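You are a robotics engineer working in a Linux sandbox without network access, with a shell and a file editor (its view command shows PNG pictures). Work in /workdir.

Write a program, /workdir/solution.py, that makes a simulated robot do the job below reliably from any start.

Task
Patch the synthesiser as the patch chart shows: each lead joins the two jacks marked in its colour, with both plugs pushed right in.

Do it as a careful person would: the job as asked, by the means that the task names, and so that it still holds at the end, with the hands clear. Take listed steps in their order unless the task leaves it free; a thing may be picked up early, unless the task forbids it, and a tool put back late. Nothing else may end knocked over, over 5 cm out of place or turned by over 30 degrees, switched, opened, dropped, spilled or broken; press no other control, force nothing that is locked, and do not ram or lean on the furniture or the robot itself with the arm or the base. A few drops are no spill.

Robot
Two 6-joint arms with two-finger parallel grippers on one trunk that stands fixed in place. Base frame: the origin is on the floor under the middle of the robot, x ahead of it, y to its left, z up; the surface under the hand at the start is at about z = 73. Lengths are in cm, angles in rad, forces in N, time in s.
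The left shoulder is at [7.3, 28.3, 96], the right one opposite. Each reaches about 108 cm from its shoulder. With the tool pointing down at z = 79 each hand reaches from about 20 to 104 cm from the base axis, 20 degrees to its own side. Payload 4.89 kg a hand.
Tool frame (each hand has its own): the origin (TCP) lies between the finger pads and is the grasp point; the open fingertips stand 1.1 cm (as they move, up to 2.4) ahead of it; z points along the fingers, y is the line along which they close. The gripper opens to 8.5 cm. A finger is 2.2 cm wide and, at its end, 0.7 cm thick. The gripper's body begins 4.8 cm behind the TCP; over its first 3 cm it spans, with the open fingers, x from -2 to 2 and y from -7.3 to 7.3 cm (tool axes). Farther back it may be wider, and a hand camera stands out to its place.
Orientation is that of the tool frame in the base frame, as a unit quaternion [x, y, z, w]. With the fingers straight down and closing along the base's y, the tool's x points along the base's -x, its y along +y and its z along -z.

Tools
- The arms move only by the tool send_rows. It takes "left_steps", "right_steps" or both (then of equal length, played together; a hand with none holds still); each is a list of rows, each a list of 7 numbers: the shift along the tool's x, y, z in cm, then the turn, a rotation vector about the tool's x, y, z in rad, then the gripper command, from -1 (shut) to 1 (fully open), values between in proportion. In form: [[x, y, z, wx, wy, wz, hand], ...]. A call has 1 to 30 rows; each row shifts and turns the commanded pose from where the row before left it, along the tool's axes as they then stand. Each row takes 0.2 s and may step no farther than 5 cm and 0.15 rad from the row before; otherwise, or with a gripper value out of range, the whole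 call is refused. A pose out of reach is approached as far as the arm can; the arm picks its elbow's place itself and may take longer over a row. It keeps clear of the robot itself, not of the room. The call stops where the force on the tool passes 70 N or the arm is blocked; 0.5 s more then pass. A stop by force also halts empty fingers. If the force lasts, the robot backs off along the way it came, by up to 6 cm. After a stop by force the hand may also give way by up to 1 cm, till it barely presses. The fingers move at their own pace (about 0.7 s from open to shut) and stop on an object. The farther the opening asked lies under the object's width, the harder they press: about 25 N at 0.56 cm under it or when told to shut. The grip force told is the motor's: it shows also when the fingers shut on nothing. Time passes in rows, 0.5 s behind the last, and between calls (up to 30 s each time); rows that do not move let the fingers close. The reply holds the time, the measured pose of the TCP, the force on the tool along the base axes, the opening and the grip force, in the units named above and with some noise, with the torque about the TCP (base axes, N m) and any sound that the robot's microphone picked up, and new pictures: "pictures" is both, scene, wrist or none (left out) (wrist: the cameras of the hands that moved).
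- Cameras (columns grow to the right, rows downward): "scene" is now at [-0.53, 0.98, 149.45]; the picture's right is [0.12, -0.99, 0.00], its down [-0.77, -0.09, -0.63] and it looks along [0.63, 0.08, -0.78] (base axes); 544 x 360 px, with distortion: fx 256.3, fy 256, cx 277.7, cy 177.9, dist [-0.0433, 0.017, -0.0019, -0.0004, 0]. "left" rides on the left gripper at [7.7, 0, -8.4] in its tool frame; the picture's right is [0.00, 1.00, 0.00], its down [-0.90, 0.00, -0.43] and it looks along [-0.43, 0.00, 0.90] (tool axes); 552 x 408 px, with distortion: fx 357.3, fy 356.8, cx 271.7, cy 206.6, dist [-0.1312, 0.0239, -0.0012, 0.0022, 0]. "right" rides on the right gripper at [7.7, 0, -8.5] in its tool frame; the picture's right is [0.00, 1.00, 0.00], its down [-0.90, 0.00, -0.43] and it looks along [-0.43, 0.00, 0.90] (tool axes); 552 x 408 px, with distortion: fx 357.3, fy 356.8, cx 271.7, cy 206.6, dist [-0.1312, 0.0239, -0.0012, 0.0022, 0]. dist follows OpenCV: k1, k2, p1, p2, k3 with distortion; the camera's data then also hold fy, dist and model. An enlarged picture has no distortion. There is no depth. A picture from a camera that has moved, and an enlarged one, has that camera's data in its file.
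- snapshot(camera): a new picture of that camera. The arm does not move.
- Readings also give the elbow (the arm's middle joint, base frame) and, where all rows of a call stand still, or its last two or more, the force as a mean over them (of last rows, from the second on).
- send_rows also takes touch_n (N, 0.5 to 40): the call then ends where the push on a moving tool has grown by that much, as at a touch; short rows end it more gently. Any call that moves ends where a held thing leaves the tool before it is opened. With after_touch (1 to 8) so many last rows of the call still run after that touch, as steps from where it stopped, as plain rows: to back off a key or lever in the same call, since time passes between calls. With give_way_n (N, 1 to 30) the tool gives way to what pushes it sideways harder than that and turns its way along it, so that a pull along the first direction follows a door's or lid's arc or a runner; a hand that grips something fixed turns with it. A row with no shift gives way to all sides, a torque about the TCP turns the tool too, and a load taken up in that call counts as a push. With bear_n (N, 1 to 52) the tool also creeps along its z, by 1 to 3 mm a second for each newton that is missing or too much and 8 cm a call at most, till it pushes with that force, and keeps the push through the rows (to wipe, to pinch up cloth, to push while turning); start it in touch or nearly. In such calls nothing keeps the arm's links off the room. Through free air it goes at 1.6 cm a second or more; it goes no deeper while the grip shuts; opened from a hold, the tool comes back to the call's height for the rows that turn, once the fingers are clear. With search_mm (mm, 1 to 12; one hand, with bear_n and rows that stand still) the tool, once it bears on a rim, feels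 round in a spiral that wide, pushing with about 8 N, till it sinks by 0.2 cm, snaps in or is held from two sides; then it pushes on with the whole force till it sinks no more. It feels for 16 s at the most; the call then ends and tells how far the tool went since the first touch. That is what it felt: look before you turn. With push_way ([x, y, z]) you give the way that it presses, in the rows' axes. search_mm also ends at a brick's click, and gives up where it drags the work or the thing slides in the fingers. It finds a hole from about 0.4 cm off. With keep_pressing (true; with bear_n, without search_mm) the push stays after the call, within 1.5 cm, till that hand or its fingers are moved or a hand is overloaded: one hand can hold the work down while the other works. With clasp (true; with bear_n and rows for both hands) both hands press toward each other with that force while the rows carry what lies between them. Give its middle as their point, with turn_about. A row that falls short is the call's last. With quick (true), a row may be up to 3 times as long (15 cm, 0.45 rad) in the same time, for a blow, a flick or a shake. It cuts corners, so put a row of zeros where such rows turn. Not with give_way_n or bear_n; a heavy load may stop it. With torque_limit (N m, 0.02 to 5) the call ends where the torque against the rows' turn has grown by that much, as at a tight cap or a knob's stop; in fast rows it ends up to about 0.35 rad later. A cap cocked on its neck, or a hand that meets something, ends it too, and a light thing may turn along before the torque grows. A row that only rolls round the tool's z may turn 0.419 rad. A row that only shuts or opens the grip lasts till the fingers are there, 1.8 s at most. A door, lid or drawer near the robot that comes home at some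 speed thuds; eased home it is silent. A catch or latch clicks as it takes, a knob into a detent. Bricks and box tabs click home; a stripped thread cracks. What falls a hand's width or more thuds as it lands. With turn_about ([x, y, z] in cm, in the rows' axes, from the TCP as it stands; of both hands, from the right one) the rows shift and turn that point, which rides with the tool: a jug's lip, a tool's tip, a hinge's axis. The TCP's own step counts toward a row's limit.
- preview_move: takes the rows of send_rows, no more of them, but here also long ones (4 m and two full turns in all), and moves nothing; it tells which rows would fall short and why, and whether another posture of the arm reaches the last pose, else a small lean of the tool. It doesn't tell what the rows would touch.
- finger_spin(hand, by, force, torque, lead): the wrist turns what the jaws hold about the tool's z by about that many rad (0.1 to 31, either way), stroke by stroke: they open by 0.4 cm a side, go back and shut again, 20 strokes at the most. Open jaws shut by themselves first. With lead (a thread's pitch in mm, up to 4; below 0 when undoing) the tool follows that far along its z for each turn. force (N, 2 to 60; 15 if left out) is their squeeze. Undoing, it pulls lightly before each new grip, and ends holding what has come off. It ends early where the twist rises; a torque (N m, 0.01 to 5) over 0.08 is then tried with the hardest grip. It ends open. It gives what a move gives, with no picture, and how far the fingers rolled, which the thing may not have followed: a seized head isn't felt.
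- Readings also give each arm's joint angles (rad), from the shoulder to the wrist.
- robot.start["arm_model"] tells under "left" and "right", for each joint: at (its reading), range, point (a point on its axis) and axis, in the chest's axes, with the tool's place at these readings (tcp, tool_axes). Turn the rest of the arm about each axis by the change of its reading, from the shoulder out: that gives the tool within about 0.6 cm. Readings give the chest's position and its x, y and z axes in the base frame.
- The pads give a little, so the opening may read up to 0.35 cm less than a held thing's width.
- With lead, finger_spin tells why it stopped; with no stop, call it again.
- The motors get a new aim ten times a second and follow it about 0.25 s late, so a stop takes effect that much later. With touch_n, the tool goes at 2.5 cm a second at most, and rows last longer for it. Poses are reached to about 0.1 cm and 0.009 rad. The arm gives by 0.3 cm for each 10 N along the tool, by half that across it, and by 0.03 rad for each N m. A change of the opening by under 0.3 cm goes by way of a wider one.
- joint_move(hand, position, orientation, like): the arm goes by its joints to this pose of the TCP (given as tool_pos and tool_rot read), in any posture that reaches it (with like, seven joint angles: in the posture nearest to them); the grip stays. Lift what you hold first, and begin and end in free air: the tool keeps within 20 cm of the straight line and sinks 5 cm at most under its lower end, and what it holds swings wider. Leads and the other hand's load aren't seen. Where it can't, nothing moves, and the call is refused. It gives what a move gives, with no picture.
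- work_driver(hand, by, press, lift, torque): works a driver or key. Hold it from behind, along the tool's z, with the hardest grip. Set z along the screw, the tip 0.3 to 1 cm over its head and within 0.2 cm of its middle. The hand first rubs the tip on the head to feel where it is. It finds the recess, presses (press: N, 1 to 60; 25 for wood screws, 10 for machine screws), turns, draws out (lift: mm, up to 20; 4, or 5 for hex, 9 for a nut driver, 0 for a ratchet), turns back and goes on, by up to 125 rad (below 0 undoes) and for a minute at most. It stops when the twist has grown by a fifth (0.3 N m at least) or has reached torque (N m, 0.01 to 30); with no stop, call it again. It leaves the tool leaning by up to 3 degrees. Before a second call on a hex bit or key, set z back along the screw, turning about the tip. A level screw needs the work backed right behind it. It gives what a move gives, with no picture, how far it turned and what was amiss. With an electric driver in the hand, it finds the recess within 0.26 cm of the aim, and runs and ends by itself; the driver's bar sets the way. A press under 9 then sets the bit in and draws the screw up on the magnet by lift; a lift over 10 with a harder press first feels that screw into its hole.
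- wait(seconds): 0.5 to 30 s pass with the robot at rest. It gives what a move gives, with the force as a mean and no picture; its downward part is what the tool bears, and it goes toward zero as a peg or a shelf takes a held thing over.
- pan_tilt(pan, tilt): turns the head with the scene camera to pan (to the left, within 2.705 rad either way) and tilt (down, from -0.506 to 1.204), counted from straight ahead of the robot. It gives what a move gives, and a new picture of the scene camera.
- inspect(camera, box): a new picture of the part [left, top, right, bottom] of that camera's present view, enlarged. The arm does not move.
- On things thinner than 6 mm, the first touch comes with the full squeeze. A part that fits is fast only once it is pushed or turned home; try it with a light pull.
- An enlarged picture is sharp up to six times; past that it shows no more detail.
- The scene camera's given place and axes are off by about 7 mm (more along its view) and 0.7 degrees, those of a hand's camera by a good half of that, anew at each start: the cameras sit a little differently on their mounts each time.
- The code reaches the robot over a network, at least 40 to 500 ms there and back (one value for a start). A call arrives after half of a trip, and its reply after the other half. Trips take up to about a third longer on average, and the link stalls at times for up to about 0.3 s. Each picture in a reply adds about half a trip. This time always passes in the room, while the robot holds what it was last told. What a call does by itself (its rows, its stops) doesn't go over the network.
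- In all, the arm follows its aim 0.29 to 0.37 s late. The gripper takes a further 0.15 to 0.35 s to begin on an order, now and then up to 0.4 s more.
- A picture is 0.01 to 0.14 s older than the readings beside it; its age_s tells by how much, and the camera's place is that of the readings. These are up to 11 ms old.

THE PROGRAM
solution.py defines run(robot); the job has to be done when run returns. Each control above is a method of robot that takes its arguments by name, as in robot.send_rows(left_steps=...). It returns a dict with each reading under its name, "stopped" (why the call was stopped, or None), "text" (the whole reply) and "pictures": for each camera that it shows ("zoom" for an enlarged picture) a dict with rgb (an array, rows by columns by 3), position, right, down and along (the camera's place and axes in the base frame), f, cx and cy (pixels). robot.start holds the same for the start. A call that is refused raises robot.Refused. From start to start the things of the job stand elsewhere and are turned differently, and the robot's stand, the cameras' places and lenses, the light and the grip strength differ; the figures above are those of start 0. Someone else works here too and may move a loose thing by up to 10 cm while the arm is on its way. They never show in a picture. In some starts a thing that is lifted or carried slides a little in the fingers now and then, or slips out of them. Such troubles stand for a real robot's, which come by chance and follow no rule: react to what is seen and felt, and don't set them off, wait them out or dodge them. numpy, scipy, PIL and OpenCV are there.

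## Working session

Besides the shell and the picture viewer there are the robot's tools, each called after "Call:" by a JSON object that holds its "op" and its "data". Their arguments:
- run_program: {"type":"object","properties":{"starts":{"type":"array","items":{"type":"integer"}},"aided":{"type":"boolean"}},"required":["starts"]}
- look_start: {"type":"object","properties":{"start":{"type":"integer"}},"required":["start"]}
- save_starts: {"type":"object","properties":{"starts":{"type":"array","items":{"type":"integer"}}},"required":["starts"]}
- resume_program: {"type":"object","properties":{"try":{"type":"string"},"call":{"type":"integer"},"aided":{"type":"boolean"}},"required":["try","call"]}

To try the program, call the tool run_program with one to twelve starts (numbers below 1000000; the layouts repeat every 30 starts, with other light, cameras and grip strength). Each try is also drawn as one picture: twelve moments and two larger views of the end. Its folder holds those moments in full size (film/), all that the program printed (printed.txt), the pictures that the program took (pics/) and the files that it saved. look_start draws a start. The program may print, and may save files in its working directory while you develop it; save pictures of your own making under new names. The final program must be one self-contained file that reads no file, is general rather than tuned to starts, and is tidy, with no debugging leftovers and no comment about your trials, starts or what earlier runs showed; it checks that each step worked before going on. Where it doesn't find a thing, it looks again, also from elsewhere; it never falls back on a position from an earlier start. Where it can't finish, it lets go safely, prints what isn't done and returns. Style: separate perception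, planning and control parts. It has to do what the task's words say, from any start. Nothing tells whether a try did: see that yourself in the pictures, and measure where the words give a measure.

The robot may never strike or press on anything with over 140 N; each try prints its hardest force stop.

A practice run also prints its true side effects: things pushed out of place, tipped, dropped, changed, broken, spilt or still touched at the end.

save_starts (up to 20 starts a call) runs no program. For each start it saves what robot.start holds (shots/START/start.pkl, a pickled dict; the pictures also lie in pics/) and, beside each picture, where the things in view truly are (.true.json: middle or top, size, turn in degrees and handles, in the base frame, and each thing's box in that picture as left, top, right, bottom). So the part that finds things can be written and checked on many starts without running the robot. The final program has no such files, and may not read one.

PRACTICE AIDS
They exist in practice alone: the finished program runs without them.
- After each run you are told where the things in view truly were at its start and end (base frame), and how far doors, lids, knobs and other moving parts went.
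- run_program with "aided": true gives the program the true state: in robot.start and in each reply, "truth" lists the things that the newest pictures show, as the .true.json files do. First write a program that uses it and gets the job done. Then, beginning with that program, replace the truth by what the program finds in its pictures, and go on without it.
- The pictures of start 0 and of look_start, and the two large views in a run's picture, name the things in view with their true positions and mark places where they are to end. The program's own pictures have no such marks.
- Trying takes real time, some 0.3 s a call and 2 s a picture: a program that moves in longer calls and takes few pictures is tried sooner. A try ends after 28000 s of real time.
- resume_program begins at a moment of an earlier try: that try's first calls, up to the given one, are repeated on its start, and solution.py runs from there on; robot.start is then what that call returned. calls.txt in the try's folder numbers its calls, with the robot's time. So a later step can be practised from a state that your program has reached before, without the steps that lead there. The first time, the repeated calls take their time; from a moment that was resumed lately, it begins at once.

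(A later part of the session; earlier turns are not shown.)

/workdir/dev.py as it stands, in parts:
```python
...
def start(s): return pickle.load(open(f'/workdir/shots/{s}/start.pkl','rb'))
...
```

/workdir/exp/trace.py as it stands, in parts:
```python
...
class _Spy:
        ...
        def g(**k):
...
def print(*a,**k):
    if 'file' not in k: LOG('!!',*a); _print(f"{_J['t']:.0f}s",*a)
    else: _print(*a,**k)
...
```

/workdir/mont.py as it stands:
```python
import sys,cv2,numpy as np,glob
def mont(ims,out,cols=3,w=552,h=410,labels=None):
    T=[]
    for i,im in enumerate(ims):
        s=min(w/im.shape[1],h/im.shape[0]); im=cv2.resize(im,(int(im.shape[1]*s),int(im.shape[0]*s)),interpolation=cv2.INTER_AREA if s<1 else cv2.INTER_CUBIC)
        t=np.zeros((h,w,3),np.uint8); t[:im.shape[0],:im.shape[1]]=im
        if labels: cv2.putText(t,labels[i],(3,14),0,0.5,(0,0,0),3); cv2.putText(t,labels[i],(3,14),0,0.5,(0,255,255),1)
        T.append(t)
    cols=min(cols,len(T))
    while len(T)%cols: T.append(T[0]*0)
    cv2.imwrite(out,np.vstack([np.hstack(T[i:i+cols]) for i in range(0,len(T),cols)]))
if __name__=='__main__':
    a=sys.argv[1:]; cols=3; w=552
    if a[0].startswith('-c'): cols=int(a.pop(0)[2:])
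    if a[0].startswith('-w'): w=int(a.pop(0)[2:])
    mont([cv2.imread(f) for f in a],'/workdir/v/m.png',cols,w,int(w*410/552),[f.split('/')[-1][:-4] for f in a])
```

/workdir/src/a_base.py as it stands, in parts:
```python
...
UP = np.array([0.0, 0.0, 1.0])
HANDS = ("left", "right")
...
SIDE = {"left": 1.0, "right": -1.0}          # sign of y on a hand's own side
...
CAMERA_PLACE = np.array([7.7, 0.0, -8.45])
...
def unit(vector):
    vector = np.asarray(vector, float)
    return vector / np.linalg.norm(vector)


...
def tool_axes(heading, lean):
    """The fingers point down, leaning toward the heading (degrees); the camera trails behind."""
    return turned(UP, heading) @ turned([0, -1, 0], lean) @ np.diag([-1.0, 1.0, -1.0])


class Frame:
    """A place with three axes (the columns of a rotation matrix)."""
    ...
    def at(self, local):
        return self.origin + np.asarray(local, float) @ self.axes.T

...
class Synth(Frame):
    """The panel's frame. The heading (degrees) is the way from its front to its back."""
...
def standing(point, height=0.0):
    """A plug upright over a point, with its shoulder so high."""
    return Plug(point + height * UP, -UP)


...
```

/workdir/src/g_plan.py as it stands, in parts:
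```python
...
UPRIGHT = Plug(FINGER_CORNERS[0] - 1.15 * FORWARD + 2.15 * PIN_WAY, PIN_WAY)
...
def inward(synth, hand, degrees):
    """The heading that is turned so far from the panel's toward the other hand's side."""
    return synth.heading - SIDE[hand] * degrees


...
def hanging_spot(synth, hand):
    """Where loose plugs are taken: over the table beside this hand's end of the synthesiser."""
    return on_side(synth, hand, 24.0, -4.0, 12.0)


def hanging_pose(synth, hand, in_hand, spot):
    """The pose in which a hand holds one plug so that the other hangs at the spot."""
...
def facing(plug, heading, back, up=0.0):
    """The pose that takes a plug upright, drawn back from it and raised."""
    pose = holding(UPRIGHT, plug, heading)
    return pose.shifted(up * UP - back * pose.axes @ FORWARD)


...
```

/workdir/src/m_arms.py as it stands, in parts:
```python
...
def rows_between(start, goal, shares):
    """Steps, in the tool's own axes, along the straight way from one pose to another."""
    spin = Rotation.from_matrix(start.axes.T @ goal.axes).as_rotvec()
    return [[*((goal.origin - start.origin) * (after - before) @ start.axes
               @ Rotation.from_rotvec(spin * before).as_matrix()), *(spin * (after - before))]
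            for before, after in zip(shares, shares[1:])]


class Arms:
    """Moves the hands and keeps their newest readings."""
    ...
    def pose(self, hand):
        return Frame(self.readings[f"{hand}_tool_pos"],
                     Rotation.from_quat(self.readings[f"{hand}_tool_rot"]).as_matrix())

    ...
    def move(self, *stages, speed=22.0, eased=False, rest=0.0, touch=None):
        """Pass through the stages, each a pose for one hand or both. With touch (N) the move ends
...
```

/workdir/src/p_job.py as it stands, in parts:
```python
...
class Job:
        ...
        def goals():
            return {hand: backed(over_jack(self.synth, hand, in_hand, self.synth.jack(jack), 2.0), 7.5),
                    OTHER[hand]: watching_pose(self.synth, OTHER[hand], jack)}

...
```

```bash
cd /workdir && sed -n 125,160p runs/020_start5/trace.txt | cut -c1-220; echo; sed -n 935,948p runs/020_start5/trace.txt | cut -c1-220; sed -n 985,993p runs/020_start5/trace.txt | cut -c1-220; grep survey runs/020_start5/trace.txt | tail -1; echo; sed -n 327,345p runs/020_start0/trace.txt | cut -c1-220
```

```text
[ 80  138.5]    pick_up 3 R [40.12, -19.86, 76.88] F[-1.0, 0.1, 0.3] g2.37 
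[ 81  140.8]    pick_up 6 R [40.13, -20.05, 75.42] F[-0.4, 0.5, 0.6] g2.37 stopped in row 6 (right hand): TOUCH
[ 82  142.5]    pick_up 1 R [40.14, -20.04, 75.45] F[0.4, 0.9, 0.9] g0.94 
[ 82  142.5] > lift_off green
[ 83  143.7]    lift_off 2 R [39.99, -20.14, 78.27] F[0.3, -0.2, -0.4] g0.94 
[ 84  150.6]    lift_off 30 R [40.02, -21.38, 93.27] F[0.2, 0.1, -0.2] g0.94 
[ 85  157.0]    lift_off 28 R [39.82, -22.45, 107.24] F[0.4, 1.0, 0.2] g0.94 
[ 85  157.0] > take_loose_plug green left
[ 86  160.5]    take_loose_plug 13 R [39.46, -25.52, 118.1] F[0.3, 0.3, -0.4] g0.94 
[ 87  163.9]    find_loose_plug 13 L [34.61, -15.39, 95.75] F[1.0, -0.2, 0.9] g6.06 
[ 88  163.9]    find_loose_plug snapshot {'camera': 'left'}
[ 89  163.9]    watch_till_still inspect {'camera': 'left', 'box': [243, 203, 344, 304]}
[ 89  163.9] fit watch_till_still 1 green [ 47.82 -20.01  89.54] [ 0.02  0.02 -1.  ] moved [-0.61  0.29  0.19] ag 0.998 err [ 0.79 -0.33 -0.16] tilt 1.7/1
[ 90  166.6]    watch_till_still wait {'seconds': 0.7}
[ 91  166.6]    watch_till_still inspect {'camera': 'left', 'box': [238, 201, 350, 313]}
[ 91  166.6] fit watch_till_still 1 green [ 47.94 -20.07  89.52] [ 0.04  0.01 -1.  ] moved [-0.76  0.3   0.34] ag 0.997 err [ 0.9  -0.38 -0.18] tilt 2.2/1
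[ 92  169.3]    take_loose_plug 4 L [43.57, -14.28, 92.56] F[0.4, 0.1, 0.6] g6.06 
[ 93  169.3]    watch_till_still inspect {'camera': 'left', 'box': [193, 212, 350, 369]}
[ 93  169.3] fit watch_till_still 1 green [ 47.19 -20.16  89.66] [ 0.05 -0.05 -1.  ] moved [-0.27  0.38  0.14] ag 0.998 err [ 0.23 -0.4  -0.04] tilt 4.2/1
[ 93  169.3] fit take_loose_plug 2 green [ 46.82 -19.64  89.77] [ 0.    0.02 -1.  ] moved [ 0.01 -0.01  0.05] ag 0.989 0.995 err [-0.08  0.05  0.07] tilt 1.0/1
[ 94  172.0]    take_loose_plug 4 L [46.02, -18.54, 93.02] F[0.1, -0.1, 0.0] g6.06 
[ 95  173.0]    settle 1 L [46.01, -18.65, 92.79] F[0.5, 0.2, 0.0] g6.06 
[ 96  175.1]    take_loose_plug 1 L [46.01, -18.65, 92.79] F[-0.1, 0.9, 0.5] g0.99 
[ 96  175.1] < take_loose_plug in hand d [-0.02  0.01 -0.06] ang [-0.04  0.13] spot off [0.94 0.97 1.1 ]
[ 96  175.1] > let_hang right
[ 97  179.1]    let_hang 15 L [41.44, -14.78, 114.8] F[-0.4, 0.2, 0.3] g0.99 R [41.09, -24.32, 100.76] F[-0.3, -0.6, 0.4] g0.94 
[ 98  180.9]    let_hang 1 R [41.09, -24.28, 100.7] F[-0.1, -0.6, 0.6] g6.05 
[ 99  182.2]    let_hang 2 R [35.75, -28.47, 100.82] F[0.9, 0.3, -1.1] g6.05 
[ 99  182.2] > take_loose_plug green right
[100  183.6]    find_loose_plug 7 R [34.52, -25.3, 97.78] F[0.0, 0.4, 0.3] g6.05 
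[100  183.6]      TEXT head pan, tilt: [0.009, 0.915]
[100  183.6] !! green lead: the right hand fell short of its goal
[101  184.9]    attempt wait {'seconds': 0.5}
[101  184.9] > take_loose_plug green right
[102  185.9]    find_loose_plug 5 R [34.42, -25.26, 97.79] F[0.9, 0.1, 0.1] g6.05 
[102  185.9]      TEXT head pan, tilt: [0.009, 0.915]

[587 1152.3]    grip_cheek 6 L [58.6, 18.59, 80.4] F[-0.3, 0.4, 0.3] g2.37 stopped in row 6 (left hand): TOUCH
[588 1153.8]    grip_cheek 1 L [58.6, 18.6, 80.44] F[0.3, 0.9, 0.5] g1.19 
[589 1157.1]    draw_out 12 L [58.32, 16.93, 85.7] F[-1.1, -3.9, -14.6] g1.19 
[590 1164.0]    draw_out 30 R [38.54, 17.28, 90.12] F[-0.3, -0.6, 0.0] g0.98 
[591 1169.0]    draw_out 30 R [38.53, 14.63, 99.52] F[0.2, -0.5, -0.2] g0.98 
[591 1169.0]      TEXT head pan, tilt: [0.009, 0.915]
[592 1170.1]    draw_out 18 R [38.6, 14.63, 99.6] F[0.5, 0.2, -0.4] g0.98 
[592 1170.1]      TEXT head pan, tilt: [0.009, 0.915]
[593 1173.0]    set_down 10 L [58.61, 18.47, 81.11] F[0.5, -1.8, -13.5] g1.19 
[594 1174.8]    set_down 5 L [58.74, 18.53, 80.88] F[-2.7, -2.5, 3.5] g1.19 
[595 1177.1]    leave_cheek 1 L [58.77, 18.52, 81.02] F[-0.2, 0.6, 0.8] g2.36 
[596 1179.2]    leave_cheek 6 L [61.08, 26.83, 99.32] F[1.1, 0.3, -0.7] g2.36 
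[596 1179.2] !! yellow lead: the right hand fell short of its goal
[597 1180.4]    attempt wait {'seconds': 0.5}
[625 1236.9] > let_hang right
[626 1241.0]    let_hang 16 L [41.12, -14.5, 114.88] F[-0.1, 0.4, 0.1] g1.02 R [40.89, -23.78, 100.89] F[0.2, 0.0, -0.4] g0.95 
[627 1243.0]    let_hang 1 R [40.89, -23.77, 100.9] F[-0.1, 0.3, -0.5] g6.01 
[628 1244.4]    let_hang 2 R [35.29, -27.97, 100.78] F[-0.1, -0.3, 0.7] g6.01 
[628 1244.4] > take_loose_plug yellow right
[629 1245.9]    find_loose_plug 7 R [34.28, -24.92, 97.87] F[-0.2, -0.7, 0.2] g6.01 
[629 1245.9]      TEXT head pan, tilt: [0.009, 0.915]
[629 1245.9] !! yellow lead: the right hand fell short of its goal
[630 1247.1]    attempt wait {'seconds': 0.5}
[ 13   15.8] < survey [52.95  2.65 77.97] -7.47 chart [ 0.08 42.27 11.43] 5

[210  367.4]    feel_for_hole 3 L [53.68, 22.69, 81.09] F[0.9, -0.4, 2.3] g1.0 stopped in row 3 (left hand): it sank and bears again, or is held from two sides the left tool went since the first touch: [-0.08, 0.03, -0.6
[210  367.4] > push_home purple left
[211  369.2]    push_home 5 L [53.66, 22.69, 81.08] F[-0.3, -0.4, 10.2] g1.0 
[212  369.2]    height_in inspect {'camera': 'left', 'box': [229, 184, 319, 346]}
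[212  369.2] fit plug_height 1 purple [55.04 22.34 77.95] [-0.01 -0.01 -1.  ] moved [ 0.02  0.04 -0.22] ag 0.990 err [ 0.05 -0.05 -0.05] tilt 0.6/1
[213  371.6]    leave_plug 1 L [53.66, 22.69, 81.08] F[0.3, 0.7, 0.1] g1.75 
[214  373.9]    leave_plug 7 L [44.72, 24.57, 87.55] F[0.1, 0.0, 0.0] g1.75 
[214  373.9]      TEXT head pan, tilt: [0.12, 0.888]
[214  373.9] > pick_up blue
[215  374.9]    stand_by 15 L [44.74, 24.58, 88.14] F[-0.5, -0.6, -0.4] g1.75 R [51.43, 10.66, 98.1] F[0.1, 0.4, -0.4] g1.77 
[215  374.9]      TEXT head pan, tilt: [0.12, 0.888]
[215  374.9] !! blue lead: the left hand fell short of its goal
[216  376.1]    attempt wait {'seconds': 0.5}
[216  376.1] > pick_up blue
[217  377.2]    stand_by 15 L [44.74, 24.58, 88.13] F[0.4, 0.5, -0.5] g1.75 R [51.44, 10.62, 98.29] F[0.3, -0.5, -0.4] g1.77 
[217  377.2]      TEXT head pan, tilt: [0.12, 0.888]
[217  377.2] !! blue lead: the left hand fell short of its goal
[218  378.4]    attempt wait {'seconds': 0.5}
[218  378.4] > pick_up blue
```

```bash
cd /workdir && cat exp/go.py; cat build.py; cat exp/settle.py; python3 - <<'E'
import json,glob
for s in range(30):
    T={}
    for c in ['scene','left','right']:
        for t in json.load(open(f'/workdir/shots/{s}/pics/000_{c}.true.json'))['things']: T[t['name']]=t
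    sy=[t for n,t in T.items() if 'synth' in n.lower()]
    print(s,[(t['name'],t['centre'],t.get('turn')) for t in sy][:1], [(n,t['centre']) for n,t in T.items() if 'shirt' in n])
E
```

```text
def run(robot):
    try: run_final(_Spy(robot))
    except Exception: LOG(_tb.format_exc()); print(_tb.format_exc())
    print('cpu',round(_time.process_time()),'t',_J['t'])
import glob,sys
src=''.join(open(f).read() for f in sorted(glob.glob('/workdir/src/*.py')))
if len(sys.argv)>1:
    src=src.replace('\ndef run(robot)','\ndef run_final(robot)')
    for f in sys.argv[1:]: src+='\n\n'+open(f).read()
open('/workdir/solution.py','w').write(src)
import pickle
def run(robot):
    A=Arms(robot); rng=np.random.default_rng(1)
    hand='left'
    cmd=A.pose(hand); D=[]
    def go(goal,n,shot=True):
        nonlocal cmd
        A._send({hand:rows_between(cmd,goal,shares_of_way(n,False))+[[0.0]*6]*2}); cmd=goal
        if shot:
            p=robot.snapshot(camera=hand)['pictures'][hand]; r=A.pose(hand)
            D.append((cmd.origin,cmd.axes,r.origin,r.axes,p))
    base=Frame([55,17,88],tool_axes(-10,30))
    go(Frame([55,17,100],tool_axes(-10,30)),15,False)
    go(base,8)
    for i in range(4): go(cmd.shifted([0,0,-0.6]),2)
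    for i in range(4): go(cmd.shifted([0.1,0,0]),1)
    for i in range(3): go(cmd.shifted([0,-0.1,0]),1)
    for i in range(6): go(base.shifted(rng.normal(0,1.2,3)),3)
    for i in range(6): go(Frame(base.origin+rng.normal(0,2,3)+[0,0,3],tool_axes(-10+rng.uniform(-35,10),rng.uniform(15,35))),6)
    pickle.dump(D,open('D.pkl','wb'))
0 [('synthesiser oscillator knob', [63.6, 20.3, 78.7], None)] []
1 [('synthesiser oscillator knob', [61.7, 9.3, 78.7], None)] []
2 [('synthesiser amplifier knob', [56.2, -15.2, 78.7], None)] []
3 [('synthesiser amplifier knob', [74.8, -15.0, 78.7], None)] []
4 [('synthesiser oscillator knob', [83.6, 10.4, 78.7], None)] []
5 [('synthesiser oscillator knob', [58.8, 13.0, 78.7], None)] []
6 [('synthesiser oscillator knob', [67.8, 16.3, 78.7], None)] [('red t-shirt', [68.9, -44.7, 74.0])]
7 [] [('red t-shirt', [73.9, -39.7, 74.0])]
8 [] []
9 [('synthesiser oscillator knob', [54.8, 14.2, 78.7], None)] []
10 [('synthesiser oscillator knob', [64.2, 14.3, 78.7], None)] []
11 [] [('red t-shirt', [68.9, -39.7, 74.0])]
12 [('synthesiser oscillator knob', [68.8, 2.5, 78.7], None)] []
13 [('synthesiser amplifier knob', [71.6, -11.6, 78.7], None)] []
14 [('synthesiser oscillator knob', [62.5, 4.0, 78.7], None)] []
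15 [('synthesiser amplifier knob', [80.8, -20.4, 78.7], None)] []
16 [('synthesiser oscillator knob', [59.0, 20.2, 78.7], None)] []
17 [('synthesiser oscillator knob', [53.6, 20.1, 78.7], None)] []
18 [('synthesiser oscillator knob', [67.6, 23.7, 78.7], None)] []
19 [('synthesiser amplifier knob', [61.0, -5.9, 78.7], None)] []
20 [] [('red t-shirt', [58.9, -44.7, 74.0])]
21 [('synthesiser oscillator knob', [60.7, 4.9, 78.7], None)] []
22 [('synthesiser oscillator knob', [62.8, 17.6, 78.7], None)] []
23 [('synthesiser oscillator knob', [69.4, 16.0, 78.7], None)] []
24 [('synthesiser oscillator knob', [61.3, 14.1, 78.7], None)] []
25 [('synthesiser oscillator knob', [68.5, 9.2, 78.7], None)] []
26 [] [('red t-shirt', [73.9, -49.7, 74.0])]
27 [('synthesiser oscillator knob', [68.7, 9.1, 78.7], None)] []
28 [('synthesiser oscillator knob', [61.1, 18.0, 78.7], None)] []
29 [] [('red t-shirt', [73.9, -39.7, 74.0])]
```

```bash
cd /workdir && cat > exp/prev.py <<'E'
import pickle
def run(robot):
    A=Arms(robot)
    sy=Synth(58.45,-2.13,6.43)
    spot=hanging_spot(sy,'left')
    def prev(goals):
        rows={h+'_steps':[[*map(float,r),1.0] for r in rows_between(A.pose(h),g,[0,1.0])] for h,g in goals.items()}
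        r=robot.preview_move(**rows); print({k:v for k,v in r.items() if k!='pictures'}); return r
    gR=hanging_pose(sy,'right',UPRIGHT,spot)
    gL=facing(standing(spot,-1.3),inward(sy,'left',18),11,4)
    gL2=facing(standing(spot+[-2.5,0.5,1],-1.3),inward(sy,'left',45),6,0)
    prev({'left':gL,'right':gR})
    prev({'left':gL2,'right':gR})
    prev({'left':Frame([50,0,100],tool_axes(0,0)),'right':Frame([50,0,100],tool_axes(0,0))})
    prev({'left':Frame([15,0,100],tool_axes(0,0))})
    prev({'left':Frame([130,0,100],tool_axes(0,0))})
    A.move({'left':Frame([45,40,100],gL.axes)})
    A.move({'right':gR})
    try:
        A.move({'left':gL})
        prev({'left':gL2})
        A.move({'left':gL2})
    except Trouble as t: print(t)
    print(A.readings['text'])
E
python3 build.py exp/prev.py
```

```text
(no output)
```

Call:
{"op": "run_program", "data": {"starts": [1], "aided": true}}

```text
start 1: the program ran to its end; ended at 10 s after 8 calls; force stops 0; side effects: none; picture: runs/021_start1/film.png
truly, at the start (base frame, cm): red patch lead middle [69.9, 23.0, 73.2]; red patch plug middle [53.5, 23.3, 73.5], turned 92.0 degrees; red patch plug middle [86.3, 22.7, 73.5], turned -100.0 degrees; yellow patch lead middle [74.1, 18.4, 73.2]; yellow patch plug middle [57.8, 19.9, 73.5], turned -99.0 degrees; yellow patch plug middle [90.5, 17.0, 73.5], turned 86.0 degrees; blue patch lead middle [73.5, -13.0, 73.4]; blue patch plug middle [87.1, -21.0, 73.5], turned 71.0 degrees; green patch lead middle [55.2, -32.9, 73.7]; green patch plug middle [51.2, -17.8, 73.5], turned 30.0 degrees; green patch plug middle [50.3, -47.3, 73.6], turned 154.0 degrees; purple patch lead middle [69.0, -28.6, 73.2]; purple patch plug middle [52.8, -31.2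, 73.5], turned -82.0 degrees; purple patch plug middle [85.2, -25.9, 73.5], turned 101.0 degrees; synthesiser oscillator knob middle [61.7, 9.3, 78.7], turned to 0.0 degrees (shut 0.0, open 280.0); synthesiser filter knob middle [62.6, 1.2, 78.7], turned to 140.0 degrees (shut 0.0, open 280.0)
truly, at the end (base frame, cm): red patch lead middle [69.9, 23.0, 73.2]; red patch plug middle [53.5, 23.3, 73.5], turned 92.0 degrees; red patch plug middle [86.3, 22.7, 73.5], turned -100.0 degrees; yellow patch lead middle [74.1, 18.4, 73.2]; yellow patch plug middle [57.8, 19.9, 73.5], turned -99.0 degrees; yellow patch plug middle [90.5, 17.0, 73.5], turned 86.0 degrees; blue patch lead middle [73.5, -13.0, 73.4]; blue patch plug middle [87.1, -21.0, 73.5], turned 71.0 degrees; green patch lead middle [55.2, -32.9, 73.7]; green patch plug middle [51.2, -17.8, 73.5], turned 30.0 degrees; purple patch lead middle [69.0, -28.6, 73.2]; purple patch plug middle [85.2, -25.9, 73.5], turned 101.0 degrees; synthesiser oscillator knob middle [61.7, 9.3, 78.7], turned to 0.0 degrees (shut 0.0, open 280.0); extra long block middle [71.8, 43.5, 78.2], turned -95.0 degrees; short block middle [71.8, 51.5, 74.5], turned -85.0 degrees; synthesiser filter knob middle [62.6, 1.2, 78.7], turned to 140.0 degrees (shut 0.0, open 280.0)
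truly, parts that move: synthesiser oscillator knob turns from 0 (shut) to 280 (open) degrees: 0 at the start, 0 to 0 on the way, 0 at the end; synthesiser filter knob turns from 0 (shut) to 280 (open) degrees: 140 at the start, 140 to 140 on the way, 140 at the end
 -20.2, 73.5], [66.5, -1.8, 73.6]], 'top_z': 73.9}, {'name': 'blue patch plug', 'centre': [87.1, -21.0, 73.5], 'size': [1.0, 1.0, 5.0], 'yaw': 71.0, 'tilt': 90, 'foot_top_z': [72.8, 74.2]}, {'name': 'green patch lead', 'centre': [55.2, -32.9, 73.7], 'corners': [[51.6, -45.5, 73.7], [51.6, -45.5, 73.7], [52.4, -19.8, 73.5], [52.4, -19.8, 73.5]], 'top_z': 74.0}, {'name': 'green patch plug', 'centre': [51.2, -17.8, 73.5], 'size': [1.0, 1.0, 5.0], 'yaw': 30.0, 'tilt': 90, 'foot_top_z': [72.8, 74.1]}, {'name': 'green patch plug', 'centre': [50.3, -47.3, 73.6], 'size': [1.0, 1.0, 5.0], 'yaw': 154.0, 'tilt': 86, 'foot_top_z': [72.8, 74.4]}, {'name': 'purple patch lead', 'centre': [69.0, -28.6, 73.2], 'corners': [[55.1, -30.9, 73.5], [55.1, -30.9, 73.5], [82.9, -26.3, 73.5], [82.9, -26.3, 73.5]], 'top_z': 73.5}, {'name': 'purple patch plug', 'centre': [52.8, -31.2, 73.5], 'size': [1.0, 1.0, 5.0], 'yaw': -82.0, 'tilt': 90, 'foot_top_z': [72.9, 74.1]}, {'name': 'purple patch plug', 'centre': [85.2, -25.9, 73.5], 'size': [1.0, 1.0, 5.0], 'yaw': 101.0, 'tilt': 90, 'foot_top_z': [73.0, 74.0]}, {'name': 'synthesiser oscillator knob', 'centre': [61.7, 9.3, 78.7], 'handles': [[61.7, 9.3, 78.8]], 'moves': 'turns', 'axis': [0.0, 0.0, -1.0], 'pivot': [61.7, 9.3, 78.0], 'now': 0.0, 'shut_open': [0.0, 280.0]}, {'name': 'synthesiser filter knob', 'centre': [62.6, 1.2, 78.7], 'handles': [[62.6, 1.2, 78.8]], 'moves': 'turns', 'axis': [0.0, 0.0, -1.0], 'pivot': [62.6, 1.2, 78.0], 'now': 140.0, 'shut_open': [0.0, 280.0]}]}
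the left hand fell short of its goal
time_s: 9.8
left_tool_pos: [42.78, 33.7, 98.46]
left_tool_rot: [0.094, 0.919, -0.04, 0.381]
left_force: [0.2, -0.1, 0.1]
left_torque: [0.02, 0.02, 0.02]
left_finger_gap: 8.48
left_gripper_force: 0.0
left_joint angles: [-0.475, -0.649, 0.0, 2.77, 2.782, 1.108, -0.517]
left_elbow: [-16.55, 29.63, 129.95]
left hand out of reach, approached as far as the arm can: row 2 (row 2: the arm would meet the robot's body; short by 1.7 cm and 0.0 rad)
right_tool_pos: [46.91, 15.9, 114.73]
right_tool_rot: [-0.418, 0.871, 0.112, 0.232]
right_force: [-0.6, 0.0, 0.5]
right_torque: [0.02, 0.02, -0.02]
right_finger_gap: 8.52
right_gripper_force: 0.0
right_joint angles: [0.738, 0.237, 0.0, 1.503, 2.255, 1.491, -0.138]
right_elbow: [13.22, -34.81, 137.36]
left joints allow a turn about the tool's z of: [2.443, -3.491]
chest position: [0.02, 0.01, 96.01]
chest axes: [[1.0, 0.0, 0.0], [0.0, 1.0, 0.0], [0.0, 0.0, 1.0]]
head pan, tilt: [-0.246, 0.888]
```

```bash
cd /workdir && sed "s/, 'truth'.*//" runs/021_start1/printed.txt | cut -c1-1500 | head -20
```

```text
{'stopped': None, 'text': 'every row is in reach', 'every row is in reach': ''
{'stopped': None, 'text': 'every row is in reach', 'every row is in reach': ''
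{'stopped': None, 'text': 'left hand would fall short: row 1 (row 1: the arm would meet the other arm; short by 1.8 cm and 0.0 rad; another posture of the arm reaches the last pose)\nright hand would fall short: row 1 (row 1: the arm would meet the other arm; short by 6.8 cm and 0.0 rad; another posture of the arm reaches the last pose)', 'left hand would fall short': 'row 1 (row 1: the arm would meet the other arm; short by 1.8 cm and 0.0 rad; another posture of the arm reaches the last pose)', 'right hand would fall short': 'row 1 (row 1: the arm would meet the other arm; short by 6.8 cm and 0.0 rad; another posture of the arm reaches the last pose)'
{'stopped': None, 'text': 'every row is in reach', 'every row is in reach': ''
{'stopped': None, 'text': 'left hand would fall short: row 1 (row 1: joint 3 at its end (1 is at the shoulder); short by 45.8 cm and 0.0 rad; no clear posture reaches the last pose from here)', 'left hand would fall short': 'row 1 (row 1: joint 3 at its end (1 is at the shoulder); short by 45.8 cm and 0.0 rad; no clear posture reaches the last pose from here)'
the left hand fell short of its goal
time_s: 9.8
left_tool_pos: [42.78, 33.7, 98.46]
left_tool_rot: [0.094, 0.919, -0.04, 0.381]
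left_force: [0.2, -0.1, 0.1]
left_torque: [0.02, 0.02, 0.02]
left_finger_gap: 8.48
left_gripper_force: 0.0
left_joint angles: [-0.475, -0.649, 0.0, 2.77, 2.782, 1.108, -0.517]
left_elbow: [-16.55, 29.63, 129.95]
left hand out of reach, approached as far as the arm can: row 2 (row 2: the arm would meet the robot's body; short by 1.7 cm and 0.0 rad)
right_tool_pos: [46.91, 15.9, 114.73]
right_tool_rot: [-0.418, 0.871, 0.112, 0.232]
right_force: [-0.6, 0.0, 0.5]
right_torque: [0.02, 0.02, -0.02]
```

```bash
cd /workdir && cat > exp/prev2.py <<'E'
import pickle
def run(robot):
    A=Arms(robot); rng=np.random.default_rng(int(abs(robot.start['left_tool_pos'][0])*100))
    A.move({'left':Frame([62,25,100],tool_axes(-10,20)),'right':Frame([62,-25,100],tool_axes(10,20))})
    D=[]
    def prev(goals):
        rows={h+'_steps':[[*map(float,r),1.0] for r in rows_between(A.pose(h),g,[0,1.0])] for h,g in goals.items()}
        try: t=robot.preview_move(**rows)['text']
        except robot.Refused as e: t='REFUSED '+str(e)
        D.append(({h:(A.pose(h).origin,A.pose(h).axes) for h in HANDS},{h:(g.origin,g.axes) for h,g in goals.items()},t))
    U=rng.uniform
    for i in range(250):
        y=U(-25,25)
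        prev({'left':Frame([U(42,75),y+U(-5,18),U(78,118)],tool_axes(U(-95,20),U(0,48))),'right':Frame([U(42,75),y-U(-5,18),U(78,118)],tool_axes(-U(-95,20),U(0,48)))})
    A.move({'left':Frame([55,15,95],tool_axes(-20,25)),'right':Frame([52,-55,112],tool_axes(0,0))})
    for i in range(300):
        prev({'left':Frame([U(26,50),U(-25,48),U(76,118)],tool_axes(U(-100,40),U(5,52)))})
    pickle.dump(D,open('D.pkl','wb'))
E
python3 build.py exp/prev2.py
```

```text
(no output)
```

Call:
{"op": "run_program", "data": {"starts": [8,29], "aided": true}}

```text
start 8: the program ran to its end; ended at 33 s after 552 calls; force stops 0; side effects: none; picture: runs/022_start8/film.png
truly, at the start (base frame, cm): red patch lead middle [68.4, 29.5, 73.2]; red patch plug middle [52.0, 29.2, 73.5], turned 94.0 degrees; red patch plug middle [84.8, 29.8, 73.5], turned -98.0 degrees; yellow patch lead middle [63.0, 16.4, 73.2]; yellow patch plug middle [46.9, 13.8, 73.5], turned -83.0 degrees; yellow patch plug middle [79.1, 19.5, 73.5], turned 102.0 degrees; blue patch lead middle [68.7, -17.3, 73.2]; blue patch plug middle [52.4, -18.6, 73.5], turned 97.0 degrees; blue patch plug middle [85.1, -16.1, 73.5], turned -133.0 degrees; green patch lead middle [64.8, -20.8, 73.2]; green patch plug middle [48.4, -21.6, 73.5], turned 94.0 degrees; green patch plug middle [81.1, -20.2, 73.5], turned -90.0 degrees; purple patch lead middle [66.3, -28.2, 73.2]; purple patch plug middle [50.0, -26.1, 73.5], turned -100.0 degrees; purple patch plug middle [82.6, -30.2, 73.5], turned 84.0 degrees; extra long block middle [71.8, 48.5, 78.2], turned -95.0 degrees
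truly, at the end (base frame, cm): red patch lead middle [68.4, 29.5, 73.2]; red patch plug middle [52.0, 29.2, 73.5], turned 94.0 degrees; red patch plug middle [84.8, 29.8, 73.5], turned -98.0 degrees; yellow patch lead middle [63.0, 16.4, 73.2]; yellow patch plug middle [46.9, 13.8, 73.5], turned -83.0 degrees; yellow patch plug middle [79.1, 19.5, 73.5], turned 102.0 degrees; blue patch lead middle [68.7, -17.3, 73.2]; blue patch plug middle [52.4, -18.6, 73.5], turned 97.0 degrees; blue patch plug middle [85.1, -16.1, 73.5], turned -133.0 degrees; green patch lead middle [64.8, -20.8, 73.2]; green patch plug middle [48.4, -21.6, 73.5], turned 94.0 degrees; green patch plug middle [81.1, -20.2, 73.5], turned -90.0 degrees; purple patch lead middle [66.3, -28.2, 73.2]; purple patch plug middle [50.0, -26.1, 73.5], turned -100.0 degrees; synthesiser oscillator knob middle [64.2, 14.7, 78.7], turned to 0.0 degrees (shut 0.0, open 280.0); synthesiser filter knob middle [64.0, 6.5, 78.7], turned to 140.0 degrees (shut 0.0, open 280.0)
truly, parts that move: synthesiser oscillator knob turns from 0 (shut) to 280 (open) degrees: 0 at the start, 0 to 0 on the way, 0 at the end; synthesiser filter knob turns from 0 (shut) to 280 (open) degrees: 140 at the start, 140 to 140 on the way, 140 at the end

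start 29: the program ran to its end; ended at 203 s after 552 calls; force stops 0; side effects: none; picture: runs/022_start29/film.png
truly, at the start (base frame, cm): red patch lead middle [73.9, 28.7, 73.5]; red patch plug middle [59.0, 35.3, 73.5], turned -115.0 degrees; red patch plug middle [89.6, 23.8, 73.5], turned 76.0 degrees; yellow patch lead middle [72.6, 29.6, 73.2]; yellow patch plug middle [56.2, 29.1, 73.5], turned -93.0 degrees; yellow patch plug middle [89.0, 29.4, 73.5], turned 86.0 degrees; blue patch lead middle [73.7, -12.8, 73.2]; blue patch plug middle [57.4, -13.8, 73.5], turned 96.0 degrees; blue patch plug middle [90.1, -11.8, 73.5], turned -134.0 degrees; green patch lead middle [69.3, -17.7, 73.2]; green patch plug middle [52.9, -17.8, 73.5], turned 92.0 degrees; green patch plug middle [85.7, -17.8, 73.5], turned -92.0 degrees; purple patch lead middle [67.4, -21.8, 73.2]; purple patch plug middle [51.1, -22.5, 73.5], turned -90.0 degrees; purple patch plug middle [83.8, -21.0, 73.5], turned 94.0 degrees; red t-shirt middle [73.9, -39.7, 74.0]
truly, at the end (base frame, cm): red patch lead middle [73.9, 28.7, 73.5]; red patch plug middle [59.0, 35.3, 73.5], turned -115.0 degrees; red patch plug middle [89.6, 23.8, 73.5], turned 76.0 degrees; yellow patch lead middle [72.6, 29.6, 73.2]; yellow patch plug middle [56.2, 29.1, 73.5], turned -93.0 degrees; yellow patch plug middle [89.0, 29.4, 73.5], turned 86.0 degrees; blue patch lead middle [73.7, -12.8, 73.2]; blue patch plug middle [57.4, -13.8, 73.5], turned 96.0 degrees; blue patch plug middle [90.1, -11.8, 73.5], turned -134.0 degrees; green patch lead middle [69.3, -17.7, 73.2]; green patch plug middle [52.9, -17.8, 73.5], turned 92.0 degrees; green patch plug middle [85.7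, -17.8, 73.5], turned -92.0 degrees; purple patch lead middle [67.4, -21.8, 73.2]; purple patch plug middle [51.1, -22.5, 73.5], turned -90.0 degrees; purple patch plug middle [83.8, -21.0, 73.5], turned 94.0 degrees; synthesiser filter knob middle [67.6, 10.5, 78.7], turned to 140.0 degrees (shut 0.0, open 280.0)
truly, parts that move: synthesiser oscillator knob turns from 0 (shut) to 280 (open) degrees: 0 at the start, 0 to 0 on the way, 0 at the end; synthesiser filter knob turns from 0 (shut) to 280 (open) degrees: 140 at the start, 140 to 140 on the way, 140 at the end
```

```bash
cd /workdir && cat > t14.py <<'E'
from dev import *
import collections
BASE=np.array([6.0,42.0,96.0]); L1,L2=42.5,39.2
def arm(hand,pose):
    m=np.array([1,SIDE[hand],1.0]); p=pose.origin*m; z=pose.axes[:,2]*m
    W=p-24.2*z; d=(W-BASE)[:2]; r=np.linalg.norm(d)
    if r<13.5: return None
    phi=np.arctan2(d[1],d[0])+np.arcsin(13.4/r)
    e=np.array([np.cos(phi),np.sin(phi),0]); n=np.array([-e[1],e[0],0])
    a=unit(np.cross(z,n)); W2=W-10*a; W1=W2+12.7*n
    rr,h=(W1-BASE)@e,W1[2]-BASE[2]; D=np.hypot(rr,h)
    if D>L1+L2 or D<4: return None
    up=np.arctan2(h,rr)+np.arccos((L1*L1+D*D-L2*L2)/(2*L1*D))
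    u=np.cos(up)*e+np.sin(up)*UP
    S=BASE-13.8*n; E=BASE-0.7*n+L1*u; f=unit(W1-E)
    q3=np.arccos((D*D-L1*L1-L2*L2)/(2*L1*L2))
    caps={'base':(BASE-10*UP,BASE+2*UP,6),'sh':(BASE-3.8*n,BASE-15.8*n,6),'up':(S,S+40*u,5),'el':(E-2*n,E-14*n,5.5),'fore':(E+f,E+39*f,3.8),
      'w1':(W1+2*n,W1-12*n,4),'w2':(W2-a,W2+11*a,4),'w3':(W-2*z,W+9*z,4)}
    C={k:(A*m,B*m,r) for k,(A,B,r) in caps.items()}
    C['grip']=(pose.at([0,0,-14]),pose.at([0,0,-7]),4.0); C['fing']=(pose.at([0,-5,-6]),pose.at([0,5,-6]),2); 
    C['fl']=(pose.at([0,5,-5]),pose.at([0,4.6,1]),1.2);C['fr']=(pose.at([0,-5,-5]),pose.at([0,-4.6,1]),1.2)
    C['cam']=(pose.at(CAMERA_PLACE+[0,1,0]),pose.at(CAMERA_PLACE-[0,1,0]),2.5)
    return C,dict(q1=-phi,q2=np.pi/2-up,q3=q3,q5=np.arccos(z@n),D=D,W1=W1,W2=W2,elbow=E*m)
T=np.linspace(0,1,21)[:,None]
def cd(A,B):
    P=A[0]+T*(A[1]-A[0]); v=B[1]-B[0]; t=np.clip((P-B[0])@v/(v@v),0,1)
    return np.linalg.norm(P-B[0]-t[:,None]*v,axis=1).min()-A[2]-B[2]
def own(C): return min((cd(C[a],C[b]),a,b) for a in ['base','sh','up'] for b in ['w1','w2','w3','grip','cam']+(['fore'] if a!='up' else []))
def between(C,D): return min((cd(C[a],D[b]),a,b) for a in C for b in D)
def interp(s,g,t):
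    sp=Rotation.from_matrix(s.axes.T@g.axes).as_rotvec(); return Frame(s.origin+t*(g.origin-s.origin),s.axes@Rotation.from_rotvec(sp*t).as_matrix())
if __name__=='__main__':
    P=Frame([42.78,33.7,98.46],Rotation.from_quat([0.094,0.919,-0.04,0.381]).as_matrix())
    C,q=arm('left',P); print(q,own(C))
    D=sum((pickle.load(open(f'runs/022_start{s}/D.pkl','rb')) for s in (8,29)),[])
    print(collections.Counter(re.sub(r'[\d.]+ cm and [\d.]+ rad.*','',t.split('\n')[0]) for _,_,t in D).most_common())
    rows=[]
    for st,go,t in D:
        if len(go)==1:
            g=Frame(*go['left']); s=Frame(*st['left']); r=arm('left',g)
            if r is None: rows.append((-99,'','',t[:90],g.origin,{})); continue
            o=own(r[0]); rows.append((*o,t[45:125] if 'short' in t else 'ok',g.origin,r[1]))
    rows.sort(key=lambda r:r[0])
    ok=[r for r in rows if r[3]=='ok']; bad=[r for r in rows if r[3]!='ok']
    print(len(ok),len(bad))
    for r in ok[:12]+bad[-40:]: print(f'{r[0]:.1f}',*r[1:5],r[5].get('W2'),round(r[5].get('q3',0),2),round(r[5].get('q5',0),2))
E
python3 t14.py
```

```text
{'q1': np.float64(-0.4741761007656452), 'q2': np.float64(-0.6505563384581636), 'q3': np.float64(2.768796684780248), 'q5': np.float64(2.032395546232086), 'D': np.float64(15.484065767240912), 'W1': array([ 13.2 ,  44.91, 109.42]), 'W2': array([ 19.  ,  33.61, 109.42]), 'elbow': array([-16.58,  29.62, 129.82])} (np.float64(3.7874842598509524), 'base', 'w1')
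[('every row is in reach', 980), ("left hand would fall short: row 1 (row 1: the arm would meet the robot's body; short by ", 58), ('left hand would fall short: row 1 (row 1: the arm would meet the other arm; short by ', 42), ('right hand would fall short: row 1 (row 1: the arm would meet the other arm; short by ', 8), ('left hand would fall short: row 1 (row 1: joint 3 at its end (1 is at the shoulder); short by ', 5), ('right hand would fall short: row 1 (row 1: joint 3 at its end (1 is at the shoulder); short by ', 3), ("left hand would fall short: row 1 (row 1: the arm can't take that pose from this posture; short by ", 2), ("right hand would fall short: row 1 (row 1: the arm would meet the robot's body; short by ", 2)]
533 67
3.2 sh cam ok [30.69 38.59 96.97] [ 14.75  31.55 116.51] 2.64 1.64
3.9 up w2 ok [38.01 37.03 83.19] [ 23.47  37.6  104.96] 2.78 1.93
4.1 base w1 ok [30.83 47.1  85.95] [ 21.14  43.87 110.06] 2.76 1.9
4.2 up w2 ok [29.71 18.98 83.43] [ 13.55  24.56 103.27] 2.77 1.54
4.5 base w1 ok [30.86 15.87 96.78] [ 12.21  28.04 110.55] 2.75 2.02
5.6 base w1 ok [33.33 24.17 92.41] [ 14.47  27.8  110.21] 2.73 1.65
5.8 up w2 ok [40.12 31.65 88.14] [ 17.98  24.66 100.24] 2.73 1.01
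5.9 base w1 ok [41.12 43.82 89.53] [ 23.48  45.09 108.85] 2.72 2.28
5.9 sh cam ok [ 27.01  36.16 103.56] [ 12.89  30.33 124.83] 2.42 1.75
6.2 sh cam ok [32.24 37.73 99.6 ] [ 19.09  37.37 122.24] 2.49 2.02
6.3 sh w2 ok [26.74  7.65 84.02] [ 6.35 20.42 94.34] 2.73 1.25
6.5 up w2 ok [43.7  34.55 80.34] [25.18 31.15 98.54] 2.71 1.54
-1.0 base w1  arm would meet the robot's body; short by 15.3 cm and 0.157 rad; no clear postu [34.48 43.47 85.21] [ 19.57  42.84 106.73] 2.88 2.23
-0.5 sh w2  arm would meet the robot's body; short by 4.3 cm and 0.052 rad; another posture [38.03 24.65 79.4 ] [18.38 30.39 95.73] 2.9 1.94
-0.4 up w3  arm would meet the robot's body; short by 3.2 cm and 0.087 rad; no clear postur [44.68 33.26 82.96] [19.84 30.82 90.87] 2.84 1.65
-0.4 sh grip  arm would meet the robot's body; short by 5.1 cm and 0.07 rad; no clear posture [33.23 40.78 93.97] [ 19.78  43.8  116.24] 2.64 2.17
0.1 up w2  arm would meet the robot's body; short by 12.2 cm and 0.192 rad; another postur [38.36 41.65 76.67] [23.15 44.26 97.83] 2.88 2.2
1.0 sh cam  arm would meet the robot's body; short by 2.3 cm and 0.035 rad; no clear postur [ 31.2   44.84 101.33] [ 17.01  32.34 119.44] 2.55 1.99
1.1 sh w2  arm would meet the robot's body; short by 3.3 cm and 0.035 rad; no clear postur [32.61 28.85 76.79] [19.31 30.3  99.3 ] 2.86 1.71
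1.1 sh grip  arm would meet the robot's body; short by 4.4 cm and 0.087 rad; no clear postur [29.89 39.39 93.51] [ 20.05  40.45 117.75] 2.6 1.97
1.2 sh w2  arm would meet the robot's body; short by 2.8 cm and 0.035 rad; no clear postur [44.61 34.4  89.12] [ 21.74  35.26 101.84] 2.85 2.07
1.3 base w1  arm would meet the robot's body; short by 1.9 cm and 0.07 rad; no clear posture [37.62 18.12 95.19] [ 17.27  30.93 105.56] 2.84 2.36
1.4 base w1  arm would meet the robot's body; short by 2.2 cm and 0.052 rad; no clear postur [32.48 16.37 88.22] [ 14.54  27.66 103.59] 2.84 1.97
1.5 sh w2  arm would meet the robot's body; short by 5.8 cm and 0.087 rad; no clear postur [47.7  45.21 86.59] [24.19 41.62 97.54] 2.85 2.21
1.5 sh w2  arm would meet the robot's body; short by 7.2 cm and 0.244 rad; no clear postur [26.47  7.15 78.9 ] [14.73 26.6  91.91] 2.85 2.34
1.7 base w1  arm would meet the robot's body; short by 1.8 cm and 0.035 rad; no clear postur [34.68 19.83 96.11] [ 11.97  27.63 106.55] 2.83 1.76
1.9 up w2  arm would meet the robot's body; short by 2.7 cm and 0.035 rad; no clear postur [28.4  26.13 79.85] [ 16.43  28.23 103.04] 2.83 1.64
2.1 up w2  arm would meet the robot's body; short by 2.7 cm and 0.105 rad; no clear postur [38.05 24.4  85.02] [ 22.1   35.21 102.75] 2.83 2.34
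2.2 base w1  arm would meet the robot's body; short by 4.0 cm and 0.175 rad; no clear postur [26.43 13.78 87.15] [ 16.39  29.32 105.68] 2.82 2.31
2.4 sh w2  arm would meet the robot's body; short by 4.5 cm and 0.087 rad; no clear postur [27.51 18.15 91.57] [  3.84  23.89 101.18] 2.82 0.94
2.6 sh grip  arm would meet the robot's body; short by 4.0 cm and 0.07 rad; no clear posture [30.21 42.11 98.04] [ 20.23  43.49 122.21] 2.48 2.0
2.6 sh w2  arm would meet the robot's body; short by 1.2 cm and 0.035 rad; no clear postur [44.07 22.59 84.8 ] [21.95 31.8  95.36] 2.82 2.18
2.6 base w1  arm would meet the robot's body; short by 5.8 cm and 0.157 rad; no clear postur [29.63 43.13 80.48] [ 22.72  42.52 105.73] 2.81 1.79
2.8 sh w2  arm would meet the robot's body; short by 1.6 cm and 0.035 rad; no clear postur [36.49 16.85 77.91] [18.27 27.66 93.3 ] 2.82 1.97
2.8 base w1  arm would meet the robot's body; short by 5.3 cm and 0.087 rad; no clear postur [44.09 43.04 89.92] [ 22.96  43.46 105.38] 2.8 2.4
2.9 sh w2  arm would meet the robot's body; short by 1.3 cm and 0.017 rad; no clear postur [36.05 26.5  85.97] [ 15.82  26.75 102.6 ] 2.81 1.44
3.2 up w2  arm would meet the robot's body; short by 2.0 cm and 0.035 rad; no clear postur [38.92 39.85 78.07] [ 25.16  41.57 100.29] 2.8 2.03
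3.4 base w1  arm would meet the robot's body; short by 1.1 cm and 0.017 rad; no clear postur [ 39.12  44.2  100.53] [ 17.37  33.88 110.84] 2.77 1.79
3.7 base w1  arm would meet the robot's body; short by 2.5 cm and 0.105 rad; no clear postur [34.19 25.27 88.11] [ 21.22  36.2  108.06] 2.78 2.31
3.8 up w2  arm would meet the robot's body; short by 0.8 cm and 0.017 rad; no clear postur [41.23 35.49 76.27] [25.65 38.31 97.13] 2.78 2.02
4.0 up w3  arm would meet the robot's body; short by 0.9 cm and 0.017 rad; no clear postur [46.21 36.56 77.51] [23.13 31.93 88.98] 2.75 1.58
5.1 sh grip  arm would meet the robot's body; short by 5.8 cm and 0.14 rad; no clear posture [ 29.22  46.02 100.96] [ 20.79  55.05 124.04] 2.35 1.97
5.2 sh cam  arm would meet the robot's body; short by 8.3 cm and 0.052 rad; another posture [ 33.05  47.1  104.5 ] [ 19.37  44.86 126.71] 2.37 2.17
8.1 up cam  arm would meet the robot's body; short by 8.9 cm and 0.087 rad; another posture [ 30.96  42.11 111.58] [ 19.32  43.82 134.97] 2.15 2.04
28.8 up w2  arm would meet the other arm; short by 0.8 cm and 0.017 rad; no clear posture r [ 32.74 -12.97  86.39] [ 14.56 -10.96 105.13] 1.74 0.86
29.3 up w2  arm would meet the other arm; short by 7.1 cm and 0.192 rad; no clear posture r [ 28.72 -14.61  84.19] [ 10.17 -16.23 102.6 ] 1.59 0.72
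29.4 up w2  arm would meet the other arm; short by 4.9 cm and 0.105 rad; no clear posture r [ 27.25 -17.7   91.39] [ 10.13 -15.84 111.12] 1.55 0.86
29.4 up w2  arm would meet the other arm; short by 1.8 cm and 0.017 rad; no clear posture r [ 34.31 -20.37  79.45] [ 17.4  -13.31  98.15] 1.67 1.04
29.4 up w2  arm would meet the other arm; short by 3.2 cm and 0.052 rad; no clear posture r [ 28.23 -19.02 101.39] [  7.97 -14.04 117.21] 1.55 0.72
29.8 up w2  arm would meet the other arm; short by 0.9 cm and 0.0 rad; no clear posture rea [ 28.51 -23.66 105.16] [ 18.52 -13.16 126.97] 1.38 1.39
30.1 up w2  arm would meet the other arm; short by 3.8 cm and 0.105 rad; no clear posture r [ 31.97 -15.13 107.3 ] [ 14.48 -17.36 126.66] 1.26 0.78
30.1 up w2  arm would meet the other arm; short by 3.9 cm and 0.07 rad; no clear posture re [ 31.83 -19.83 110.74] [ 18.15 -14.37 132.4 ] 1.23 1.15
```

```bash
cd /workdir && cat > t15.py <<'E'
from t14 import *
D=sum((pickle.load(open(f'runs/022_start{s}/D.pkl','rb')) for s in (8,29)),[])
rows=[]
for st,go,t in D:
    if 'body' in t or 'joint 3' in t or "can't take" in t: continue
    best=(99,)
    for s in np.linspace(0.3,1,8):
        C={h:arm(h,interp(Frame(*st[h]),Frame(*go[h]),s) if h in go else Frame(*st[h])) for h in HANDS}
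        if None in C.values(): continue
        b=between(C['left'][0],C['right'][0])
        if b[0]<best[0]: best=(*b,s)
    rows.append((*best,'ok' if 'short' not in t else re.sub(r'would.*?short by','',t.replace('\n',' | '))[:150]))
rows.sort(key=lambda r:r[0])
ok=[r for r in rows if r[-1]=='ok']; bad=[r for r in rows if r[-1]!='ok']
for r in ok[:25]+bad[-25:]: print(f'{r[0]:.1f}',*r[1:])
E
python3 t15.py
```

```text
-7.4 w2 w2 1.0 ok
-4.5 grip grip 1.0 ok
-4.3 fl w3 1.0 ok
-3.0 fing fl 1.0 ok
-2.9 fing fr 1.0 ok
-2.5 fing fr 1.0 ok
-2.3 fr fing 1.0 ok
-2.2 fl fl 1.0 ok
-2.0 fr cam 0.8999999999999999 ok
-1.7 fr fl 1.0 ok
-1.4 fing fing 1.0 ok
-1.2 fing fl 1.0 ok
-1.1 cam grip 1.0 ok
-1.0 fr fr 1.0 ok
-1.0 grip fing 1.0 ok
-1.0 w3 cam 0.8999999999999999 ok
-0.6 w2 w2 1.0 ok
-0.5 w3 cam 1.0 ok
-0.5 fing grip 1.0 ok
-0.4 fing fr 1.0 ok
-0.4 fing grip 1.0 ok
-0.3 fr grip 1.0 ok
0.1 fing fl 0.8999999999999999 ok
0.3 w2 fl 1.0 ok
0.3 fing grip 1.0 ok
-3.5 w2 grip 1.0 left hand  3.3 cm and 0.035 rad; another posture of the arm reaches the last pose) | right hand  2.4 cm and 0.105 rad; another posture of the arm reac
-3.2 w3 up 1.0 left hand  3.8 cm and 0.105 rad; no clear posture reaches the last pose from here; it does with the tool turned by [-0.279, -0.209, -0.384] rad about 
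-3.2 fing w2 1.0 left hand  3.7 cm and 0.035 rad; another posture of the arm reaches the last pose) | right hand  1.1 cm and 0.017 rad; another posture of the arm reac
-2.9 w3 fing 1.0 right hand  3.9 cm and 0.017 rad; no clear posture reaches the last pose from here; it does with the tool turned by [0.471, 0.227, 0.087] rad about th
-2.5 w2 fl 0.8999999999999999 left hand  8.8 cm and 0.105 rad; no clear posture reaches the last pose from here; it does with the tool turned by [-0.209, -0.07, -0.14] rad about th
-2.1 w2 w2 1.0 right hand  1.3 cm and 0.035 rad; another posture of the arm reaches the last pose)
-1.9 w2 fing 1.0 left hand  1.4 cm and 0.035 rad; another posture of the arm reaches the last pose) | right hand  2.5 cm and 0.017 rad; another posture of the arm reac
-1.9 w2 w2 1.0 left hand  1.4 cm and 0.0 rad; no clear posture reaches the last pose from here)
-1.7 w3 grip 1.0 left hand  1.5 cm and 0.035 rad; another posture of the arm reaches the last pose) | right hand  1.2 cm and 0.017 rad; another posture of the arm reac
-1.5 fr grip 1.0 left hand  0.8 cm and 0.07 rad; another posture of the arm reaches the last pose) | right hand  7.0 cm and 0.07 rad; no clear posture reaches the last
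-1.5 w2 fr 1.0 right hand  6.1 cm and 0.087 rad; no clear posture reaches the last pose from here; it does with the tool turned by [0.175, 0.175, 0.087] rad about th
-1.4 grip w2 1.0 right hand  1.3 cm and 0.017 rad; another posture of the arm reaches the last pose)
-1.0 fing w3 1.0 left hand  1.9 cm and 0.017 rad; another posture of the arm reaches the last pose) | right hand  0.6 cm and 0.017 rad; another posture of the arm reac
-0.9 w3 w2 1.0 left hand  1.3 cm and 0.017 rad; no clear posture reaches the last pose from here; it does with the tool turned by [-0.209, 0.14, -0.087] rad about th
-0.9 w3 fl 1.0 right hand  1.6 cm and 0.017 rad; another posture of the arm reaches the last pose)
-0.8 w3 fing 1.0 left hand  1.1 cm and 0.017 rad; another posture of the arm reaches the last pose)
-0.5 w3 fl 0.8999999999999999 left hand  6.3 cm and 0.017 rad; another posture of the arm reaches the last pose) | right hand  1.9 cm and 0.087 rad; another posture of the arm reac
-0.2 w2 fl 1.0 right hand  1.3 cm and 0.017 rad; another posture of the arm reaches the last pose)
-0.1 w3 fing 1.0 left hand  0.6 cm and 0.0 rad; another posture of the arm reaches the last pose)
0.3 w2 sh 1.0 left hand  1.8 cm and 0.017 rad; no clear posture reaches the last pose from here; it does with the tool turned by [-0.227, -0.035, -0.14] rad about t
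0.4 fing w3 1.0 left hand  1.5 cm and 0.0 rad; no clear posture reaches the last pose from here)
0.9 fr w2 1.0 left hand  2.4 cm and 0.052 rad; another posture of the arm reaches the last pose)
1.3 w3 up 1.0 left hand  0.8 cm and 0.017 rad; no clear posture reaches the last pose from here; it does with the tool turned by [-0.175, -0.087, -0.175] rad about 
2.5 w3 el 1.0 left hand  3.9 cm and 0.07 rad; no clear posture reaches the last pose from here; it does with the tool turned by [-0.227, 0.105, -0.07] rad about the
2.9 cam up 1.0 left hand  0.9 cm and 0.0 rad; no clear posture reaches the last pose from here; it does with the tool turned by [-0.244, 0.07, -0.07] rad about the b
```

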